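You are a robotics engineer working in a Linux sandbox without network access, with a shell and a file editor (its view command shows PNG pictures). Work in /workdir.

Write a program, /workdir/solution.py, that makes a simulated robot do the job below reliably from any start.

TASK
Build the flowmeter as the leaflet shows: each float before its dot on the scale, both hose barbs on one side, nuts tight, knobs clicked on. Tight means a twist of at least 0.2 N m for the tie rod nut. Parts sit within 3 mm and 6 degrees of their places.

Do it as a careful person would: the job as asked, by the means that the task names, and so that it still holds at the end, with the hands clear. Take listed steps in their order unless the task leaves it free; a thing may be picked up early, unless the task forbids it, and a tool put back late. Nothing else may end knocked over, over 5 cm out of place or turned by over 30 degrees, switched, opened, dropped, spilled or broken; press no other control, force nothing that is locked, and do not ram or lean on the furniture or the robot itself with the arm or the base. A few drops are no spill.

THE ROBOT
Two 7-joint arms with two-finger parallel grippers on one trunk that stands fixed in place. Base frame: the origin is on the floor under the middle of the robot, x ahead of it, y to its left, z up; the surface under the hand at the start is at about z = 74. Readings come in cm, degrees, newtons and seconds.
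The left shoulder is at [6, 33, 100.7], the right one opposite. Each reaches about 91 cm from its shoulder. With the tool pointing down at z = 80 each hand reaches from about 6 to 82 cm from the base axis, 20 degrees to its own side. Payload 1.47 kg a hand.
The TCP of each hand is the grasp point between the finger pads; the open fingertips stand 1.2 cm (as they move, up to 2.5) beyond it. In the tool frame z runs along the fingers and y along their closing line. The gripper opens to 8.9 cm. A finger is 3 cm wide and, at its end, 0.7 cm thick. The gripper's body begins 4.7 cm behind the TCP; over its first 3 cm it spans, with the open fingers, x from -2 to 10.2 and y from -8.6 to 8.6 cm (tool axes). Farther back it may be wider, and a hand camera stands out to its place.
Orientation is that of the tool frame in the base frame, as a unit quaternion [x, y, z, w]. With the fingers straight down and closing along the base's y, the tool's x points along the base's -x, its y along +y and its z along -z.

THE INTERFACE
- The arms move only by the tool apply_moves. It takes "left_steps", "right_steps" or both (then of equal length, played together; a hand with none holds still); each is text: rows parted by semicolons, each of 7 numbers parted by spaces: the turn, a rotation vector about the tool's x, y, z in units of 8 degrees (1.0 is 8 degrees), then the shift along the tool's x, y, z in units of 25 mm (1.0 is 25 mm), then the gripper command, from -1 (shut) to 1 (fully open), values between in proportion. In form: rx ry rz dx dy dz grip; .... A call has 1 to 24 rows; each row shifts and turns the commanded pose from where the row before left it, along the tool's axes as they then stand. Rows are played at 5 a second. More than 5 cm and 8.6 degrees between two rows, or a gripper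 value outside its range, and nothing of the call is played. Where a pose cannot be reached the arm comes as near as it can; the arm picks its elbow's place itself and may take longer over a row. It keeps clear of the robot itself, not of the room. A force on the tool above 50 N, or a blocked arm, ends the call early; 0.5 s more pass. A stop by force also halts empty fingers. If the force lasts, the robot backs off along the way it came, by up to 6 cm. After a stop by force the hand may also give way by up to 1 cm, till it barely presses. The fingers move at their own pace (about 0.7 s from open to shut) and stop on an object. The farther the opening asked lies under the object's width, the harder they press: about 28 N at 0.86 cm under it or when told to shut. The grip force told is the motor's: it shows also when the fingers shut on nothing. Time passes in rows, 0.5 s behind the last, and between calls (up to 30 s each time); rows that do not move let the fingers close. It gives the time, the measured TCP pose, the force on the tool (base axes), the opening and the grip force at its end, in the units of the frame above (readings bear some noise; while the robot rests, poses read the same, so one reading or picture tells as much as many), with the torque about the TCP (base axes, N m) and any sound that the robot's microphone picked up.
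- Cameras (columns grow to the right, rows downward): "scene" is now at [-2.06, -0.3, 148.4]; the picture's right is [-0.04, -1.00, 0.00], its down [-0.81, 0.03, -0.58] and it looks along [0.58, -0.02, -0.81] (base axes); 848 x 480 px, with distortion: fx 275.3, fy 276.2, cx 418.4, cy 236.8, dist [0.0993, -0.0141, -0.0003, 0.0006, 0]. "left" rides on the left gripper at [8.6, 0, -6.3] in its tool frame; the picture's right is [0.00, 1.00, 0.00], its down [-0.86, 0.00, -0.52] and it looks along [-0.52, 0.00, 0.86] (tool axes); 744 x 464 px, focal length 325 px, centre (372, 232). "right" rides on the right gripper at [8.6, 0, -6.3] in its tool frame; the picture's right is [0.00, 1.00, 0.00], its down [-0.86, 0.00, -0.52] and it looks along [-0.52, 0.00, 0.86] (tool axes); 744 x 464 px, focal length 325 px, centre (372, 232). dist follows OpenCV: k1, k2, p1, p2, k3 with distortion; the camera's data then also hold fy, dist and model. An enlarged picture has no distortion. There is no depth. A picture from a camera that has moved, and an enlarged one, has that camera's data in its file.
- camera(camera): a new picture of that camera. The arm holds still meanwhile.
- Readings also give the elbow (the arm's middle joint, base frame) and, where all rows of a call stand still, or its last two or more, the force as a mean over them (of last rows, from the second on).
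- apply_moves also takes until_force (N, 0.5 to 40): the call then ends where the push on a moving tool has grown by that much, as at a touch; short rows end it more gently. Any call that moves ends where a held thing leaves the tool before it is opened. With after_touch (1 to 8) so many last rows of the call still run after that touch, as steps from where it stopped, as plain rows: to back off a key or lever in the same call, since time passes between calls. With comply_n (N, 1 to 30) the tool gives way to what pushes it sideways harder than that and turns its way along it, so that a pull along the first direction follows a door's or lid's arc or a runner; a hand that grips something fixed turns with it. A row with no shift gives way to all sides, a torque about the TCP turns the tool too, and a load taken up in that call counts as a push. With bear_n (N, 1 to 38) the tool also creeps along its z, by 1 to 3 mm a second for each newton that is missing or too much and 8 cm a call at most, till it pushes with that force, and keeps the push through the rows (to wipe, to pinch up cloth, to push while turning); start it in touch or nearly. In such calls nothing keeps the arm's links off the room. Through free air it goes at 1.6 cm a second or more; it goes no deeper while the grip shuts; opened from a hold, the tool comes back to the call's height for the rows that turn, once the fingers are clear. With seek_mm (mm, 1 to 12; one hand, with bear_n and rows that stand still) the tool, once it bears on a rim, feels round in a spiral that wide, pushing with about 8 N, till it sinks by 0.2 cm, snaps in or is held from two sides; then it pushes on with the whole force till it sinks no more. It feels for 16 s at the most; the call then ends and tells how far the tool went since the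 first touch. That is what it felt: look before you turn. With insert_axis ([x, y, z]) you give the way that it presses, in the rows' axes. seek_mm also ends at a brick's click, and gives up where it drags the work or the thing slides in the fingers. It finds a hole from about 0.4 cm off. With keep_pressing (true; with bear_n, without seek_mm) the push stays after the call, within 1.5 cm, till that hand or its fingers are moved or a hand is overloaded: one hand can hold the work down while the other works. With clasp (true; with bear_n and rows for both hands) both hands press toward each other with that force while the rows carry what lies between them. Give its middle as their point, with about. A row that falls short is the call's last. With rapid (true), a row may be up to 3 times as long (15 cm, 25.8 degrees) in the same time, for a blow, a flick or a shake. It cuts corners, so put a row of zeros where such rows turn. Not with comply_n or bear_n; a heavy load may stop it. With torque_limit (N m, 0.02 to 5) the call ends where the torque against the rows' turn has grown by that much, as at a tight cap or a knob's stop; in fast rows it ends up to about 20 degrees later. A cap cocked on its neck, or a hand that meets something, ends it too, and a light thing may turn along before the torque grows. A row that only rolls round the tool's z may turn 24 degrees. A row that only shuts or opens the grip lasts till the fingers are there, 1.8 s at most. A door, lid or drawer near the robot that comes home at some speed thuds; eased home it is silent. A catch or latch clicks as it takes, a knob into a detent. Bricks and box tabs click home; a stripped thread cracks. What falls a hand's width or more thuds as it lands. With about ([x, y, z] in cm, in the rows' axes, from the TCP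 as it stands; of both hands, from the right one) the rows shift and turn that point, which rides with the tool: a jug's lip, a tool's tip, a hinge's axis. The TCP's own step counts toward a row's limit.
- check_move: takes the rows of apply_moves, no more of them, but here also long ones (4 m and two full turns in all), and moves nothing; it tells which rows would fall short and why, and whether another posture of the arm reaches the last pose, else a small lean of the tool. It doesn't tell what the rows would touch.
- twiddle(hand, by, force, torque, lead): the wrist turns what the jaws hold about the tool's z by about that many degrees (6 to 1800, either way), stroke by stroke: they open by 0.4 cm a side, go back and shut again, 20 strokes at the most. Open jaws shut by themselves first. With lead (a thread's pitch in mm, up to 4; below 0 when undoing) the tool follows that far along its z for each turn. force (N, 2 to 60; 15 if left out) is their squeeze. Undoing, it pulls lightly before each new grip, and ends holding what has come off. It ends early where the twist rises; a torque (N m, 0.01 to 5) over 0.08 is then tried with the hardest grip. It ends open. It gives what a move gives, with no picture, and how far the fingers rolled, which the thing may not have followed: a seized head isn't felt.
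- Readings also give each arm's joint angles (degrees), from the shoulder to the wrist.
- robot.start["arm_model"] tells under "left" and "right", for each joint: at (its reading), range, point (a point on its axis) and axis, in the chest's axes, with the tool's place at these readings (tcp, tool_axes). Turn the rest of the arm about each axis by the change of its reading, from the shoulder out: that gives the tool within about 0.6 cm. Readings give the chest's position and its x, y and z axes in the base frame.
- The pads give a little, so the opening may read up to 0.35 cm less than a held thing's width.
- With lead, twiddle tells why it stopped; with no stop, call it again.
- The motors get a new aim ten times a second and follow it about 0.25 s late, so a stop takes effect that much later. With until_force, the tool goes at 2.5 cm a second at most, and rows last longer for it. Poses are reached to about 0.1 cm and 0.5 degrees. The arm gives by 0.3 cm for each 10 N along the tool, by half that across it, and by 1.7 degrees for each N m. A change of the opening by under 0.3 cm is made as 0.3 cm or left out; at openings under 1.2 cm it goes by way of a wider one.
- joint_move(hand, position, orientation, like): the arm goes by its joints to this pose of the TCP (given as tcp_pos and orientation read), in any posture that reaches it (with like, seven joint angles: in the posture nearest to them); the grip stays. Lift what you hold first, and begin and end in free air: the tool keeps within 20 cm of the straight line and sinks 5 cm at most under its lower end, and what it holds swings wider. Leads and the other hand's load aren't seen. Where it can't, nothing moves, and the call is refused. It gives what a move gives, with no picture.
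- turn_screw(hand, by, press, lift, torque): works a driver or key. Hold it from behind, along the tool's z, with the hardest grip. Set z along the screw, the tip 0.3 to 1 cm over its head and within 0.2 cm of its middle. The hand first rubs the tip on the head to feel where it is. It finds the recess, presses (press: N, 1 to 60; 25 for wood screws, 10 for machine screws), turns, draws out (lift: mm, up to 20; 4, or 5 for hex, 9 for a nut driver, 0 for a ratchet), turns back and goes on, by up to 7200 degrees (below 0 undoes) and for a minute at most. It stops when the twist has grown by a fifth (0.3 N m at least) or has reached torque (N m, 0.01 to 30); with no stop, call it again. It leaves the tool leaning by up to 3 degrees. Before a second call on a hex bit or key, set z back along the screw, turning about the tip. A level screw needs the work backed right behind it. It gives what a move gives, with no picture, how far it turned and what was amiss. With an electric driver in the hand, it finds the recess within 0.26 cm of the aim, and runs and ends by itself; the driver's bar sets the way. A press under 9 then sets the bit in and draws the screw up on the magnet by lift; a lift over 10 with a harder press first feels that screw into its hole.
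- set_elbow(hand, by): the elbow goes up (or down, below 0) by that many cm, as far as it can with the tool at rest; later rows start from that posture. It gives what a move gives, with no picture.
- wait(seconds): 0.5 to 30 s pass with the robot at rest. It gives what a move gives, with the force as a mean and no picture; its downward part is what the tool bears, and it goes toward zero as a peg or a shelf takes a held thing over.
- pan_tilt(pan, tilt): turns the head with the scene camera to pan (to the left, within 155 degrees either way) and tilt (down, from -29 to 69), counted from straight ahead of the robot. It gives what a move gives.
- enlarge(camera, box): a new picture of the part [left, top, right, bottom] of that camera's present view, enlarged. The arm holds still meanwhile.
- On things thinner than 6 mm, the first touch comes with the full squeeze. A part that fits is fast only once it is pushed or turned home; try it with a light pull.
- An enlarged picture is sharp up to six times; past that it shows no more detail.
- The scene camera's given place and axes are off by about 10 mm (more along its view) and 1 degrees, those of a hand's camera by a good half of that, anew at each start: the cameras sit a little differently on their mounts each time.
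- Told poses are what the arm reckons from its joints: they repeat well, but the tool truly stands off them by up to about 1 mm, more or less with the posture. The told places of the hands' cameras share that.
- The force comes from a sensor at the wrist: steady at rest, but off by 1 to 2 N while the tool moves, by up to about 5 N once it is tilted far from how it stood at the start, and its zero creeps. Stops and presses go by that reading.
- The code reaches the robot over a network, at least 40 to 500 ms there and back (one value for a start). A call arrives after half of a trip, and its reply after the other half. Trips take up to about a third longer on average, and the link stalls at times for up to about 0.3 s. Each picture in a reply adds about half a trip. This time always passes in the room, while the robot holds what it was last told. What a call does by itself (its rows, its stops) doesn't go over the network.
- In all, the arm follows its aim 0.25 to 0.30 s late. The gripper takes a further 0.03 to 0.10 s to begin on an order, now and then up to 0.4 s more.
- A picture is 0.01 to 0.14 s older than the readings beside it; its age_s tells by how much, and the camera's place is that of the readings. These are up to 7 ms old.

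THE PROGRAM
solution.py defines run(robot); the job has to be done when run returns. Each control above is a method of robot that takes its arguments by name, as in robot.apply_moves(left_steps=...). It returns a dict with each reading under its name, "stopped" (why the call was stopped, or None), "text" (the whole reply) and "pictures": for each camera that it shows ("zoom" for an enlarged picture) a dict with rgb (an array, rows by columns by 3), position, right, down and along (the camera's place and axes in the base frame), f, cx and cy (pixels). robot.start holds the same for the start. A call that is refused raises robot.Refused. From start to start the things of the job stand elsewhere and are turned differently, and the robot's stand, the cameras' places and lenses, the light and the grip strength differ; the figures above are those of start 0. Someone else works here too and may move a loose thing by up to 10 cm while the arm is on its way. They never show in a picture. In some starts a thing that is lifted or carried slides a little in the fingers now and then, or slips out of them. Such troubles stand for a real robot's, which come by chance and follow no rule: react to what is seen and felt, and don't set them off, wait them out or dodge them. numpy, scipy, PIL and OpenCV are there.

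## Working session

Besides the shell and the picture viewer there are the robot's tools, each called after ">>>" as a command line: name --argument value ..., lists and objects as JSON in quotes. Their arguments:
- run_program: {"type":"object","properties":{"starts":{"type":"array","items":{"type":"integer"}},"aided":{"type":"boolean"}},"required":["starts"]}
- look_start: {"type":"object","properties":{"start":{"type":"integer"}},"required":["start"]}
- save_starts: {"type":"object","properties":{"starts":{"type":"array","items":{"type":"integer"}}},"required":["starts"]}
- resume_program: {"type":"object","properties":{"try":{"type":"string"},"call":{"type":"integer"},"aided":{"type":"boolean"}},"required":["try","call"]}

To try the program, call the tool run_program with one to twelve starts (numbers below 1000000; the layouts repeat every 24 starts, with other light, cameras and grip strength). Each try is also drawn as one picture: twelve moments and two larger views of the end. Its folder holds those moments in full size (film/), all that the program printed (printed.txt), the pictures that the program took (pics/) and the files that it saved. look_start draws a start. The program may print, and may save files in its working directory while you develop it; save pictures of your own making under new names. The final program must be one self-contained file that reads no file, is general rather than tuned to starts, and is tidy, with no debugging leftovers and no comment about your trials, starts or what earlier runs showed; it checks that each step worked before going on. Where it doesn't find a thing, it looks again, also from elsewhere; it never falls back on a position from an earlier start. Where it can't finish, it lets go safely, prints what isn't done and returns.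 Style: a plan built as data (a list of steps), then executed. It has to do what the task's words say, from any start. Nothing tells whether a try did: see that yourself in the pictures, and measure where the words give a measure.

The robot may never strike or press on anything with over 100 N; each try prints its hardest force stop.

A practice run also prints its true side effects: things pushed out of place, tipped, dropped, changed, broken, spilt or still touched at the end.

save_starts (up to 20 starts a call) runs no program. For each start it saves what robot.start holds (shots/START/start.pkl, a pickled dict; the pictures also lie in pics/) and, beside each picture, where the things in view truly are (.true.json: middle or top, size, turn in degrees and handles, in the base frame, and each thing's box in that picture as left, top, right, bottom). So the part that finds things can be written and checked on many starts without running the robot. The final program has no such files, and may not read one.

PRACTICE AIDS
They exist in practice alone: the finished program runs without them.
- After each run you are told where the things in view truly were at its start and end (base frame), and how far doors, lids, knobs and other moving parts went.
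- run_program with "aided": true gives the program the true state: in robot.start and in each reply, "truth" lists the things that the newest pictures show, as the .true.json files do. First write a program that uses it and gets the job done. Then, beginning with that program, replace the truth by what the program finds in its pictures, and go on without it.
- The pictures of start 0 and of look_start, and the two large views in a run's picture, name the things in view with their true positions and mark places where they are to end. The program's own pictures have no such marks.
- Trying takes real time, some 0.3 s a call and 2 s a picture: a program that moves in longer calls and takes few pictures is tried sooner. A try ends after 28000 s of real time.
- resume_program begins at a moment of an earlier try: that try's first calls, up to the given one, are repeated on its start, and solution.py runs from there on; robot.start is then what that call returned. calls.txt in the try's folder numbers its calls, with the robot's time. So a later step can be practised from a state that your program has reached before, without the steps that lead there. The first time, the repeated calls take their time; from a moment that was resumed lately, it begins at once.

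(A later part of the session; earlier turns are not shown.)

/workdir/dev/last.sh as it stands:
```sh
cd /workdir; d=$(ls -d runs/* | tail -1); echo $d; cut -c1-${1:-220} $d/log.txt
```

```bash
bash /workdir/dev/last.sh
```

```text
runs/024_start111
== scale plate  call 0  t 434 cpu 1
   [9 454s] tumbled (0.63, 301, array([ 47.04, -21.9 ,  74.1 ])) (0.36, 204, array([ 49.23, -36.35,  78.86])) (0.33, 297, array([ 50.37, -33.81,  79.91])) (0.38, 253, array([ 50.68, -34.18,  78.51])) (0.28, 340, array([ 
   [9 454s] trace scale plate sup 0.64/301 [ 47.04 -21.89  74.13] (91, -149) TRUTH [([46.8, -22.3, 74.2], 90)]
   [11 468s] tumbled (0.44, 434, array([ 47.01, -22.05,  73.51])) (0.27, 490, array([ 49.59, -23.91,  79.44])) (0.39, 272, array([ 49.36, -36.01,  78.85])) (0.31, 386, array([ 21.72, -29.14,  79.13])) (0.35, 408, array([
   [11 468s] trace scale plate sup 0.43/458 [ 47.03 -22.05  73.38] (95, -149) TRUTH [([46.8, -22.3, 74.2], 90)]
   [13 479s] tumbled (0.38, 582, array([ 47.18, -22.43,  73.65])) (0.4, 601, array([ 39.48, -11.04,  79.77])) (0.24, 654, array([ 49.59, -23.97,  79.35])) (0.35, 386, array([ 24.69, -22.24,  79.08])) (0.34, 626, array([ 
   [13 479s] trace scale plate sup 0.41/538 [ 39.48 -10.83  79.05] (17, 167) TRUTH [([46.8, -22.3, 74.2], 90)]
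   [16 498s] tumbled (0.44, 523, array([ 46.7 , -22.25,  73.5 ])) (0.42, 560, array([ 61.8 , -13.71,  79.76])) (0.3, 475, array([ 52.  , -13.14,  79.35])) (0.36, 508, array([ 62.12, -12.97,  79.52])) (0.34, 339, array([ 
   [16 498s] trace scale plate sup 0.47/525 [ 46.67 -22.25  73.48] (96, -149) TRUTH [([46.8, -22.3, 74.2], 90)]
   [18 508s] tumbled (0.46, 480, array([ 46.89, -22.62,  73.48])) (0.5, 569, array([ 61.72, -13.75,  79.75])) (0.39, 491, array([ 51.73, -13.04,  79.46])) (0.37, 507, array([ 61.93, -12.91,  79.39])) (0.36, 354, array([ 
   [18 508s] trace scale plate sup 0.43/563 [ 61.88 -13.6   79.61] (115, 141) TRUTH [([46.8, -22.3, 74.2], 90)]
   [31 557s] locate leaflet sup 0.53/1062 sup 0.52/1061 sup 0.27/1163 1
!! [33 566s] scale plate: no scale plate is to be found
   [43 595s] tumbled (0.45, 358, array([ 23.45, -22.31,  78.75])) (0.71, 171, array([ 47.25, -22.66,  73.78])) (0.46, 301, array([ 24.17, -18.34,  77.45])) (0.55, 310, array([37.47, -9.46, 79.04])) (0.54, 274, array([38.
   [43 595s] trace scale plate sup 0.74/171 [ 47.21 -22.68  73.77] (89, -150) TRUTH [([46.8, -22.3, 74.2], 90)]
   [46 609s] tumbled (0.42, 295, array([38.63, -8.82, 78.87])) (0.48, 331, array([38.43, -9.57, 79.69])) (0.32, 318, array([37.75, -8.86, 78.9 ])) (0.66, 214, array([ 46.85, -22.8 ,  73.7 ])) (0.41, 293, array([38.83, -8
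   [46 609s] trace scale plate sup 0.59/217 [ 46.94 -22.62  73.4 ] (89, -150) TRUTH [([46.8, -22.3, 74.2], 90)]
   [48 631s] brink [ 22.4 -36.   74. ] rot [  -0.   -0. -155.] [ 20.5 -36.   74. ] rot [  0.   0. 180.]
   [48 631s] drag scale plate right 7.0 [ 47.44 -23.48  76.27] rot [-178.5   23.5    0. ] [ 38.11 -26.97  76.27] rot [-179.9    7.1    0. ]
   [55 654s] slid sup 0.98/202 [ 0.09 -0.72  0.  ] rot [ 0.   0.  -1.2] TRUTH [([37.8, -25.8, 74.2], 90)]
   [55 654s] drag scale plate left 7.0 [ 38.34 -26.04  76.2 ] rot [148.4 -85.7  19.5] [ 29.44 -32.87  76.2 ] rot [155.4 -74.4  20.5]
   [64 689s] slid sup 0.96/172 [ 0.1  -0.19  0.  ] rot [ 0.   0.  -3.4] TRUTH [([29.1, -32.4, 74.2], 90)]
   [64 689s] drag scale plate left 7.0 [ 30.   -32.66  76.2 ] rot [  83.3 -144.3   11. ] [ 25.75 -35.    76.2 ] rot [150.4 -82.8  19.8]
   [70 709s] slid sup 0.93/169 [ 0.25 -0.33  0.  ] rot [ 0.   0.  -7.1] TRUTH [([24.8, -35.5, 74.2], 90)]
   [70 709s] drag scale plate left 7.0 [ 26.05 -34.95  76.2 ] rot [159.8  66.2 -21. ] [ 23.55 -35.16  76.2 ] rot [148.5  85.6 -19.5]
   [76 728s] slid sup 0.78/233 [-0.42  0.66  0.  ] rot [ 0.   0.  -3.4] TRUTH [([23.1, -36.4, 74.2], 90)]
   [76 728s] drag scale plate left 7.0 [ 24.23 -35.63  76.2 ] rot [148.4  85.7 -19.5] [ 23.52 -35.15  76.2 ] rot [145.6  89.9 -19.2]
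   [82 744s] slid sup 0.77/230 [-0.3   0.47  0.  ] rot [ 0.   0.  -1.9] TRUTH [([22.9, -36.3, 74.2], 90)]
   [87 763s] brink [ 22.3  -41.25  74.  ] rot [  -0.   -0. -155.] [ 20.6  -41.25  74.  ] rot [  0.   0. 180.]
   [87 763s] drag scale plate right 7.0 [ 24.26 -36.03  76.2 ] rot [-175.   23.   23.] [ 23.68 -40.94  76.2 ] rot [-175.6   20.1   23.1]
   [93 782s] slid sup 0.87/219 [-1.39 -0.9   0.  ] rot [ 0.   0.  -2.4] TRUTH [([23.0, -39.9, 74.2], 90)]
   [93 782s] drag scale plate right 7.0 [ 24.34 -39.88  76.2 ] rot [-148.4   85.7   19.5] [ 23.46 -41.24  76.2 ] rot [-150.4   82.8   19.8]
   [99 799s] slid sup 0.76/181 [-1.   -0.09  0.  ] rot [ 0.   0.  -2.5] TRUTH [([23.0, -40.6, 74.2], 90)]
   [99 799s] drag scale plate right 7.0 [ 24.56 -40.49  76.2 ] rot [-175.   23.   23.] [ 23.68 -40.93  76.2 ] rot [-175.8   19.3   23.1]
   [105 814s] slid sup 0.84/217 [-1.   -0.09  0.  ] rot [ 0.   0.  -2.6] TRUTH [([23.0, -40.7, 74.2], 90)]
   [105 814s] drag scale plate right 7.0 [ 24.34 -40.78  76.2 ] rot [-148.4   85.7   19.5] [ 23.47 -41.23  76.2 ] rot [-150.6   82.5   19.8]
   [111 831s] slid sup 0.77/186 [-1.02  0.09  0.  ] rot [ 0.   0.  -2.8] TRUTH [([23.1, -40.7, 74.2], 90)]
   [111 831s] drag scale plate right 7.0 [ 24.66 -40.65  76.2 ] rot [-175.   23.   23.] [ 23.68 -40.93  76.2 ] rot [-175.9   18.8   23.2]
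   [117 847s] slid sup 0.79/181 [-0.9   0.04  0.  ] rot [ 0.   0.  -4.2] TRUTH [([22.9, -40.9, 74.2], 90)]
   [117 847s] drag scale plate right 7.0 [ 24.3  -40.97  76.2 ] rot [-148.4   85.7   19.5] [ 23.48 -41.23  76.2 ] rot [-151.8   80.4   20. ]
   [123 862s] slid sup 0.77/181 [-0.78  0.19  0.  ] rot [ 0.   0.  -4.1] TRUTH [([22.9, -41.0, 74.2], 90)]
   [123 862s] drag scale plate right 7.0 [ 23.78 -41.64  76.02] rot [-93.9 122.4  25.2] [ 23.03 -41.74  76.02] rot [-98.5 119.4  26.4]
   [129 880s] slid sup 0.90/154 [-0.52  0.44  0.  ] rot [ 0.   0.  -4.4] TRUTH [([23.0, -41.1, 74.2], 90)]
   [130 887s] plan right scale plate cost 15.8 lean 52/31 pick [ 20.1  -40.85  81.97] hdg -47/166 hold [6.83 0.   8.75] to [37.12 -5.96 87.24]
!! [133 897s] scale plate: the right hand did not arrive: it fell short
   [141 914s] tumbled (0.43, 302, array([ 22.98, -40.48,  74.45])) (0.39, 363, array([ 23.3 , -41.53,  75.91])) (0.32, 392, array([ 23.64, -41.75,  76.52])) (0.54, 277, array([ 22.34, -53.66,  79.17])) (0.22, 425, array(
   [141 914s] trace scale plate sup 0.53/273 [ 22.36 -53.69  79.26] (163, -89) TRUTH [([23.0, -41.1, 74.2], 90)]
   [143 922s] tumbled (0.39, 427, array([ 23.23, -41.15,  73.97])) (0.53, 436, array([ 23.48, -41.66,  74.8 ])) (0.23, 513, array([ 18.93, -40.19,  82.23])) (0.44, 445, array([ 23.27, -41.54,  75.86])) (0.34, 396, array(
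   [143 922s] trace scale plate sup 0.50/434 [ 23.26 -41.54  74.46] (90, -70) TRUTH [([23.0, -41.1, 74.2], 90)]
   [145 933s] tumbled (0.37, 528, array([ 23.21, -41.2 ,  73.88])) (0.45, 543, array([ 23.48, -41.67,  74.81])) (0.34, 560, array([ 17.71, -33.43,  78.23])) (0.33, 622, array([ 17.8 , -34.81,  79.33])) (0.28, 534, array(
   [145 933s] trace scale plate sup 0.36/534 [ 23.17 -41.31  74.17] (90, -70) TRUTH [([23.0, -41.1, 74.2], 90)]
   [148 950s] tumbled (0.46, 461, array([ 23.22, -41.3 ,  74.  ])) (0.46, 498, array([ 23.26, -41.55,  74.49])) (0.31, 608, array([ 17.72, -33.43,  78.22])) (0.31, 663, array([ 17.8 , -35.26,  79.32])) (0.22, 578, array(
   [148 950s] trace scale plate sup 0.47/465 [ 23.24 -41.31  74.07] (91, -70) TRUTH [([23.0, -41.1, 74.2], 90)]
   [150 964s] tumbled (0.49, 404, array([ 23.19, -41.26,  73.94])) (0.47, 419, array([ 23.24, -41.5 ,  74.34])) (0.39, 402, array([ 23.01, -40.94,  73.42])) (0.28, 629, array([ 17.69, -33.14,  78.4 ])) (0.29, 691, array(
   [150 964s] trace scale plate sup 0.50/406 [ 23.21 -41.27  74.  ] (92, -71) TRUTH [([23.0, -41.1, 74.2], 90)]
   [173 1047s] crossing 0.711728420343935 [ 36.14 -15.23  74.27]
   [177 1055s] crossing 0.7288485068022358 [ 35.68 -14.81  73.57]
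   [178 1055s] fallen nut (np.float64(0.23), 166) (np.float64(0.18), 178) (np.float64(0.97), 0) (np.float64(0.97), 0) (np.float64(0.45), 180) (np.float64(0.51), 180) (np.float64(1.01), 0) (np.float64(1.01), 0)
   [178 1055s] study nut sup 1.01/481 [ 36.19 -14.99  74.63] 0 
   [203 1146s] tumbled (0.64, 291, array([ 22.97, -40.75,  74.11])) (0.33, 301, array([ 22.67, -40.54,  75.24])) (0.23, 387, array([ 16.87, -39.42,  80.92])) (0.31, 370, array([ 16.86, -38.49,  80.65])) (0.39, 217, array
   [203 1146s] trace scale plate sup 0.63/291 [ 22.96 -40.74  74.16] (89, -70) TRUTH [([23.0, -41.1, 74.2], 90)]
   [205 1157s] tumbled (0.51, 398, array([ 23.24, -40.66,  73.95])) (0.46, 391, array([ 23.31, -41.36,  73.99])) (0.47, 401, array([ 21.06, -29.62,  80.19])) (0.48, 376, array([ 23.26, -40.65,  73.97])) (0.44, 399, array
   [205 1157s] trace scale plate sup 0.50/396 [ 23.24 -40.65  73.88] (86, -69) TRUTH [([23.0, -41.1, 74.2], 90)]
   [206 1172s] plan right scale plate cost 18.0 lean 52/31 pick [ 20.33 -39.99  81.28] hdg -47/166 hold [6.83 0.   8.75] to [36.66 -6.23 87.23]
!! [209 1182s] scale plate: the right hand did not arrive: it fell short
   [218 1206s] tumbled (0.52, 222, array([ 22.71, -41.12,  73.97])) (0.3, 449, array([ 17.19, -37.1 ,  80.95])) (0.27, 315, array([ 20.19, -18.22,  79.5 ])) (0.33, 422, array([ 19.05, -36.03,  81.17])) (0.35, 385, array(
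   [218 1206s] trace scale plate sup 0.61/225 [ 22.63 -41.5   74.15] (91, -70) TRUTH [([23.0, -41.1, 74.2], 90)]
   [220 1216s] tumbled (0.46, 271, array([ 22.72, -41.13,  73.98])) (0.24, 553, array([ 19.99, -38.77,  80.13])) (0.15, 530, array([ 19.12, -36.42,  79.15])) (0.2, 513, array([ 20.45, -40.3 ,  80.96])) (0.29, 469, array(
   [220 1216s] trace scale plate sup 0.46/246 [ 22.67 -41.26  73.55] (95, -71) TRUTH [([23.0, -41.1, 74.2], 90)]
   [222 1231s] tumbled (0.46, 314, array([ 22.9 , -41.25,  73.64])) (0.28, 646, array([ 17.45, -30.92,  79.82])) (0.29, 426, array([ 20.2 , -18.23,  79.45])) (0.29, 653, array([ 17.4 , -31.86,  79.24])) (0.26, 625, array
   [222 1231s] trace scale plate sup 0.51/309 [ 22.97 -41.23  73.42] (92, -70) TRUTH [([23.0, -41.1, 74.2], 90)]
   [224 1248s] tumbled (0.53, 301, array([ 22.81, -41.35,  73.63])) (0.36, 506, array([ 22.44, -31.35,  79.18])) (0.22, 694, array([ 20.67, -41.67,  81.09])) (0.26, 605, array([ 17.51, -27.58,  79.77])) (0.21, 750, array
   [224 1248s] trace scale plate sup 0.55/296 [ 22.79 -41.37  73.43] (95, -72) TRUTH [([23.0, -41.1, 74.2], 90)]
   [227 1268s] locate stand sup 0.28/445 sup 0.28/446 sup 0.30/340 0.0
   [233 1287s] locate stand sup 0.34/567 sup 0.42/629 sup 0.27/588 0.0
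   [237 1304s] plan right scale plate cost 20.6 lean 63/31 pick [ 18.79 -41.45  80.13] hdg -46/166 hold [6.83 0.   8.75] to [36.66 -6.23 87.23]
   [238 1307s]   robot: ['stops so far: 1', "stopped in row 7 (right hand): the arm was blocked (arm near the robot's body); the commanded pose is now the measured o"]
!! [238 1307s] scale plate: the right hand did not arrive: stopped in row 7 (right hand): the arm was blocked (arm near the robot's body); the commanded pose is now the measured one
   [239 1310s]   robot: ['stops so far: 1']
   [240 1314s]   robot: ['stops so far: 1']
   [242 1319s]   robot: ['stops so far: 1']
   [244 1325s]   robot: ['stops so far: 1']
   [245 1325s] tumbled (0.28, 393, array([ 19.31, -37.67,  80.3 ])) (0.36, 278, array([ 23.04, -40.55,  74.47])) (0.46, 240, array([ 22.12, -53.88,  78.63])) (0.26, 457, array([ 18.41, -38.41,  81.1 ])) (0.46, 237, array
   [245 1325s] trace scale plate sup 0.48/244 [ 22.39 -53.52  79.6 ] (163, -91) TRUTH [([23.0, -41.1, 74.2], 90)]
   [246 1333s]   robot: ['stops so far: 1']
   [247 1333s] tumbled (0.36, 414, array([ 22.78, -41.53,  75.54])) (0.26, 383, array([ 22.9 , -40.9 ,  74.25])) (0.29, 594, array([ 19.5 , -37.62,  80.17])) (0.38, 508, array([ 17.7 , -35.21,  79.07])) (0.41, 490, array
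   [247 1333s] trace scale plate sup 0.51/486 [ 19.34 -30.45  78.03] (7, -90) TRUTH [([23.0, -41.1, 74.2], 90)]
   [248 1342s]   robot: ['stops so far: 1']
   [249 1348s]   robot: ['stops so far: 1']
   [250 1350s]   robot: ['stops so far: 1']
   [251 1350s] tumbled (0.39, 518, array([ 22.97, -41.03,  73.32])) (0.34, 764, array([ 19.5, -37.7,  80.1])) (0.47, 520, array([ 22.01, -53.9 ,  78.21])) (0.28, 587, array([ 22.06, -53.69,  79.4 ])) (0.28, 669, array([ 
   [251 1350s] trace scale plate sup 0.42/479 [ 21.99 -53.95  78.05] (163, -90) TRUTH [([23.0, -41.1, 74.2], 90)]
   [252 1359s]   robot: ['stops so far: 1']
   [253 1359s] tumbled (0.37, 490, array([ 23.01, -41.24,  73.43])) (0.31, 702, array([ 17.7 , -35.38,  79.09])) (0.34, 549, array([ 21.79, -53.73,  78.37])) (0.35, 601, array([ 19.35, -30.45,  79.08])) (0.28, 516, array
   [253 1359s] trace scale plate sup 0.42/487 [ 23.19 -41.14  73.6 ] (90, -70) TRUTH [([23.0, -41.1, 74.2], 90)]
   [254 1369s]   robot: ['stops so far: 1']
   [255 1369s] tumbled (0.45, 385, array([ 23.02, -41.25,  73.42])) (0.31, 625, array([ 18.78, -32.31,  78.38])) (0.27, 558, array([ 18.28, -30.85,  78.36])) (0.37, 633, array([ 19.53, -32.41,  79.77])) (0.33, 606, array
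   [255 1369s] trace scale plate sup 0.49/391 [ 22.85 -41.33  73.26] (94, -69) TRUTH [([23.0, -41.1, 74.2], 90)]
   [256 1380s]   robot: ['stops so far: 1']
   [257 1380s] locate stand sup 0.08/348 sup 0.28/309 sup 0.02/368 0.0
   [258 1385s]   robot: ['stops so far: 1']
   [259 1391s]   robot: ['stops so far: 1']
   [260 1393s]   robot: ['stops so far: 1']
   [261 1393s] locate stand sup 0.12/528 sup 0.34/626 sup 0.08/580 0.0
   [262 1396s]   robot: ['stops so far: 1']
   [263 1400s]   robot: ['stops so far: 1']
   [264 1400s] locate stand sup 0.34/789 sup 0.12/528 sup 0.25/908 0.0
   [265 1406s]   robot: ['stops so far: 1']
   [266 1406s] locate stand sup 0.13/488 sup 0.25/1221 sup 0.36/1080 0.0
   [267 1413s]   robot: ['stops so far: 1']
   [268 1413s] locate stand sup 0.13/488 sup 0.25/1221 sup 0.36/1080 0.0
   [269 1423s]   robot: ['stops so far: 1']
   [270 1423s] locate stand sup 0.12/633 sup 0.10/551 sup 0.36/1351 0.0
   [271 1435s]   robot: ['stops so far: 1']
   [272 1435s] locate stand sup 0.12/633 sup 0.10/551 sup 0.36/1356 0.0
   [273 1447s]   robot: ['stops so far: 1']
   [274 1448s]   robot: ['stops so far: 1']
   [275 1453s]   robot: ['stops so far: 1']
   [276 1453s] locate stand sup 0.27/412 sup 0.22/375 sup 0.22/364 0.0
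   [277 1458s]   robot: ['stops so far: 1']
   [278 1458s] crossing 0.0 [ 28.26 -23.39  73.25]
   [279 1462s]   robot: ['stops so far: 1']
   [280 1462s] locate stand sup 0.03/310 sup 0.32/321 sup 0.03/315 0.0
   [281 1468s]   robot: ['stops so far: 1']
   [283 1474s]   robot: ['stops so far: 1']
   [285 1479s]   robot: ['stops so far: 1']
   [286 1479s] tumbled (0.58, 164, array([ 23.03, -41.24,  73.58])) (0.54, 204, array([ 20.27, -31.13,  79.53])) (0.46, 261, array([ 20.47, -54.67,  79.15])) (0.19, 397, array([ 15.04, -32.96,  80.27])) (0.3, 328, array(
   [286 1479s] trace scale plate sup 0.62/163 [ 23.12 -41.22  73.46] (89, -70) TRUTH [([23.0, -41.1, 74.2], 90)]
   [287 1487s]   robot: ['stops so far: 1']
   [288 1489s]   robot: ['stops so far: 1']
   [289 1489s] tumbled (0.53, 252, array([ 22.75, -41.32,  73.49])) (0.41, 528, array([ 17.52, -31.61,  80.01])) (0.34, 466, array([ 17.3 , -26.33,  79.63])) (0.44, 384, array([ 20.27, -30.94,  79.66])) (0.26, 548, array
   [289 1489s] trace scale plate sup 0.55/251 [ 22.74 -41.35  73.52] (97, -69) TRUTH [([23.0, -41.1, 74.2], 90)]
   [290 1505s]   robot: ['stops so far: 1']
   [291 1505s] tumbled (0.43, 358, array([ 22.75, -41.3 ,  73.49])) (0.34, 649, array([ 17.31, -31.92,  79.26])) (0.28, 593, array([ 17.03, -39.64,  78.91])) (0.38, 682, array([ 17.32, -31.84,  79.79])) (0.29, 635, array
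   [291 1505s] trace scale plate sup 0.44/358 [ 22.73 -41.32  73.5 ] (97, -69) TRUTH [([23.0, -41.1, 74.2], 90)]
   [292 1521s]   robot: ['stops so far: 1']
   [293 1524s]   robot: ['stops so far: 1']
   [294 1524s] tumbled (0.46, 446, array([ 22.86, -41.63,  74.01])) (0.37, 451, array([ 22.95, -41.51,  74.3 ])) (0.37, 687, array([ 17.51, -31.54,  79.68])) (0.29, 558, array([ 18.42, -25.6 ,  78.66])) (0.29, 592, array
   [294 1524s] trace scale plate sup 0.34/440 [ 23.07 -41.31  73.66] (89, -70) TRUTH [([23.0, -41.1, 74.2], 90)]
   [295 1541s]   robot: ['stops so far: 1']
   [296 1541s] tumbled (0.27, 487, array([ 23.2 , -41.63,  73.59])) (0.32, 492, array([ 22.94, -41.52,  74.72])) (0.28, 647, array([ 17.49, -35.84,  79.46])) (0.38, 542, array([ 17.7 , -33.34,  79.08])) (0.33, 480, array
   [296 1541s] trace scale plate sup 0.44/531 [ 17.51 -33.33  78.33] (165, -91) TRUTH [([23.0, -41.1, 74.2], 90)]
   [297 1558s]   robot: ['stops so far: 1']
   [298 1558s] locate stand sup 0.08/349 sup 0.27/326 sup 0.02/369 0.0
   [299 1563s]   robot: ['stops so far: 1']
   [300 1564s]   robot: ['stops so far: 1']
   [301 1571s]   robot: ['stops so far: 1']
   [302 1573s]   robot: ['stops so far: 1']
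   [303 1573s] locate stand sup 0.35/669 sup 0.07/550 sup 0.09/507 0.0
   [304 1578s]   robot: ['stops so far: 1']
   [305 1578s] locate stand sup 0.35/829 sup 0.07/550 sup 0.24/907 0.0
   [306 1584s]   robot: ['stops so far: 1']
   [307 1584s] locate stand sup 0.07/550 sup 0.24/1238 sup 0.09/507 0.0
   [308 1592s]   robot: ['stops so far: 1']
   [309 1592s] locate stand sup 0.07/550 sup 0.24/1238 sup 0.09/507 0.0
   [310 1601s]   robot: ['stops so far: 1']
   [311 1601s] locate stand sup 0.08/832 sup 0.08/531 sup 0.36/1377 0.0
   [312 1612s]   robot: ['stops so far: 1']
   [313 1612s] locate stand sup 0.08/832 sup 0.08/531 sup 0.37/1382 0.0
!! [313 1612s] scale plate: no scale plate is to be found
   [314 1621s]   robot: ['stops so far: 1']
   [315 1625s]   robot: ['stops so far: 1']
   [316 1626s]   robot: ['stops so far: 1']
   [317 1631s]   robot: ['stops so far: 1']
   [319 1636s]   robot: ['stops so far: 1']
   [321 1639s]   robot: ['stops so far: 1']
   [322 1639s] tumbled (0.74, 167, array([ 23.21, -40.85,  74.22])) (0.28, 458, array([ 20.16, -37.89,  80.11])) (0.36, 268, array([ 19.29, -36.52,  78.32])) (0.34, 314, array([ 12.09, -43.95,  79.64])) (0.2, 327, array(
   [322 1639s] trace scale plate sup 0.64/159 [ 23.01 -41.12  73.5 ] (90, -70) TRUTH [([23.0, -41.1, 74.2], 90)]
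   [323 1650s]   robot: ['stops so far: 1']
   [324 1650s] tumbled (0.5, 212, array([ 23.11, -41.37,  73.78])) (0.3, 489, array([ 17.49, -31.14,  79.17])) (0.25, 564, array([ 20.16, -37.89,  80.11])) (0.25, 473, array([ 21.12, -32.38,  81.08])) (0.27, 498, array([
   [324 1650s] trace scale plate sup 0.59/212 [ 22.99 -41.22  73.54] (92, -70) TRUTH [([23.0, -41.1, 74.2], 90)]
   [325 1665s]   robot: ['stops so far: 1']
   [326 1665s] locate stand sup 0.10/275 sup 0.06/287 sup 0.06/382 0.0
   [327 1668s]   robot: ['stops so far: 1']
   [328 1672s]   robot: ['stops so far: 1']
   [329 1674s]   robot: ['stops so far: 1']
   [330 1680s]   robot: ['stops so far: 1']
   [331 1681s]   robot: ['stops so far: 1']
   [332 1681s] locate stand sup 0.29/360 sup 0.26/427 sup 0.28/376 0.0
   [333 1692s]   robot: ['stops so far: 1']
   [334 1694s]   robot: ['stops so far: 1']
   [335 1696s]   robot: ['stops so far: 1']
   [336 1700s]   robot: ['stops so far: 1']
   [336 1700s] plan right scale plate cost 22.2 lean 57/31 pick [ 19.64 -41.07  80.87] hdg -46/165 hold [6.83 0.   8.75] to [36.7  -6.09 87.23]
   [337 1704s]   robot: ['stops so far: 2', "stopped in row 7 (right hand): the arm was blocked (arm near the robot's body); the commanded pose is now the measured o"]
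!! [337 1704s] scale plate: the right hand did not arrive: stopped in row 7 (right hand): the arm was blocked (arm near the robot's body); the commanded pose is now the measured one
   [338 1705s]   robot: ['stops so far: 2']
   [339 1708s]   robot: ['stops so far: 2']
   [340 1710s]   robot: ['stops so far: 2']
   [341 1715s]   robot: ['stops so far: 2']
   [343 1719s]   robot: ['stops so far: 2']
   [345 1724s]   robot: ['stops so far: 2']
   [346 1724s] tumbled (0.58, 292, array([ 22.96, -40.72,  74.18])) (0.5, 360, array([ 22.98, -40.59,  76.05])) (0.4, 299, array([ 22.63, -40.43,  75.06])) (0.22, 375, array([ 16.96, -39.48,  80.9 ])) (0.48, 254, array([
   [346 1724s] trace scale plate sup 0.57/290 [ 22.95 -40.71  74.25] (89, -70) TRUTH [([23.0, -41.1, 74.2], 90)]
   [347 1734s]   robot: ['stops so far: 2']
   [348 1734s] tumbled (0.53, 397, array([ 23.23, -40.64,  74.07])) (0.42, 384, array([ 23.06, -40.61,  74.63])) (0.44, 388, array([ 21.14, -29.49,  80.56])) (0.38, 474, array([ 23.  , -40.58,  75.97])) (0.32, 540, array
   [348 1734s] trace scale plate sup 0.53/397 [ 23.23 -40.63  74.11] (89, -69) TRUTH [([23.0, -41.1, 74.2], 90)]
   [349 1752s]   robot: ['stops so far: 2']
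   [349 1752s] plan right scale plate cost 24.0 lean 52/31 pick [ 20.32 -39.97  81.74] hdg -47/165 hold [6.83 0.   8.75] to [36.7  -6.09 87.23]
   [350 1755s]   robot: ['stops so far: 2']
   [351 1757s]   robot: ['stops so far: 2']
   [352 1761s]   robot: ['stops so far: 2']
!! [352 1761s] scale plate: the right hand did not arrive: it fell short
   [353 1763s]   robot: ['stops so far: 2']
   [354 1770s]   robot: ['stops so far: 2']
   [355 1772s]   robot: ['stops so far: 2']
   [357 1778s]   robot: ['stops so far: 2']
   [358 1781s]   robot: ['stops so far: 2']
   [360 1784s]   robot: ['stops so far: 2']
   [361 1788s]   robot: ['stops so far: 2']
   [362 1788s] tumbled (0.57, 218, array([ 22.74, -41.06,  73.93])) (0.45, 435, array([ 19.18, -30.8 ,  80.16])) (0.3, 337, array([ 20.23, -21.79,  79.09])) (0.48, 416, array([ 19.32, -30.94,  78.99])) (0.28, 383, array(
   [362 1788s] trace scale plate sup 0.62/222 [ 22.67 -41.46  74.09] (91, -70) TRUTH [([23.0, -41.1, 74.2], 90)]
   [363 1798s]   robot: ['stops so far: 2']
   [364 1798s] tumbled (0.5, 268, array([ 22.75, -41.06,  73.91])) (0.2, 554, array([ 19.92, -38.68,  80.16])) (0.25, 555, array([ 17.63, -41.81,  79.64])) (0.16, 533, array([ 19.18, -36.58,  79.26])) (0.38, 532, array([
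   [364 1798s] trace scale plate sup 0.46/242 [ 22.68 -41.22  73.6 ] (94, -71) TRUTH [([23.0, -41.1, 74.2], 90)]
   [365 1813s]   robot: ['stops so far: 2']
   [366 1813s] tumbled (0.48, 315, array([ 22.98, -41.14,  73.55])) (0.39, 488, array([ 20.22, -21.76,  78.98])) (0.32, 530, array([ 20.21, -24.09,  79.8 ])) (0.32, 693, array([ 19.08, -31.07,  80.17])) (0.32, 637, array
   [366 1813s] trace scale plate sup 0.50/310 [ 23.   -41.16  73.48] (91, -70) TRUTH [([23.0, -41.1, 74.2], 90)]
   [367 1830s]   robot: ['stops so far: 2']
   [368 1830s] tumbled (0.52, 325, array([ 22.82, -41.29,  73.66])) (0.36, 500, array([ 22.38, -31.34,  79.1 ])) (0.22, 596, array([ 17.72, -29.13,  81.22])) (0.22, 754, array([ 17.54, -38.09,  81.97])) (0.33, 491, array
   [368 1830s] trace scale plate sup 0.56/299 [ 22.81 -41.29  73.54] (95, -71) TRUTH [([23.0, -41.1, 74.2], 90)]
   [369 1851s]   robot: ['stops so far: 2']
   [370 1851s] brink [ 22.35 -42.75  74.  ] rot [  -0.   -0. -155.] [ 20.5  -42.75  74.  ] rot [  0.   0. 180.]
   [370 1851s] drag scale plate left 7.0 [ 23.76 -40.49  76.2 ] rot [ 119.3 -119.3   15.7] [ 23.2  -41.85  76.2 ] rot [ 126.3 -112.7   16.6]
   [371 1857s]   robot: ['stops so far: 2']
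   [372 1858s]   robot: ['stops so far: 2']
   [373 1864s]   robot: ['stops so far: 2']
   [374 1869s]   robot: ['stops so far: 2']
   [375 1873s]   robot: ['stops so far: 2']
   [376 1875s]   robot: ['stops so far: 2']
   [377 1877s]   robot: ['stops so far: 2']
!! [377 1877s] scale plate: the left hand did not arrive: it fell short
!! [377 1877s] scale plate: there is no free way for the hand
!! [377 1877s] scale plate: there is no free way for the hand
!! [377 1877s] scale plate: there is no free way for the hand
!! [377 1877s] scale plate: there is no free way for the hand
!! [377 1877s] Not done: look round, base within reach, seal cup 1, seal cup 2, seal cup 3, flow tube 1, flow tube 2, flow tube 3, float 1, float 2, float 3, float stop 1, float stop 2, float stop 3, tube guard, scale pl
!! [377 1877s] END cpu 525
```

```bash
cd /workdir; ls; wc -l src/*; ls runs 2>/dev/null | tail; ls dev
```

```text
build.py
dev
mont.py
old
pics
runs
shots
solution.py
src
start0
tmp
   272 src/01_geometry.py
   179 src/02_parts.py
   266 src/03_fitting.py
   496 src/04_finding.py
    69 src/05_kinematics.py
   652 src/06_planning.py
   165 src/07_arm.py
   222 src/08_cell.py
   499 src/09_skills.py
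    63 src/10_plan.py
  2883 total
019_start116
019_start119
019_start96
019_start98
019_start99
020_start82
021_start82
022_start111
023_start111
024_start111
a1.py
a2.py
a3.py
an2.py
arm.py
col.py
common.py
drops.py
drops_data.py
e1.py
e2.py
e3.py
e4.py
e5.py
e6.py
e7.py
ed.py
exp1.py
exp2.py
exp3.py
exp4.py
fake.py
fing.py
fing2.py
fing3.py
fing4.py
g1.py
g2.py
g3.py
geo1.py
geo2.py
geo3.py
geo4.py
geo5.py
geo6.py
geo7.py
geo8.py
hooks.py
k1.py
last.sh
leaf.py
leaf2.py
lib.py
lint.py
mkbench.py
new04.py
show.py
stats.py
t1.py
t10.py
t11.py
t12.py
t13.py
t14.py
t15.py
t16.py
t17.py
t18.py
t19.py
t2.py
t20.py
t21.py
t3.py
t4.py
t5.py
t6.py
t7.py
t8.py
t9.py
tri.py
```

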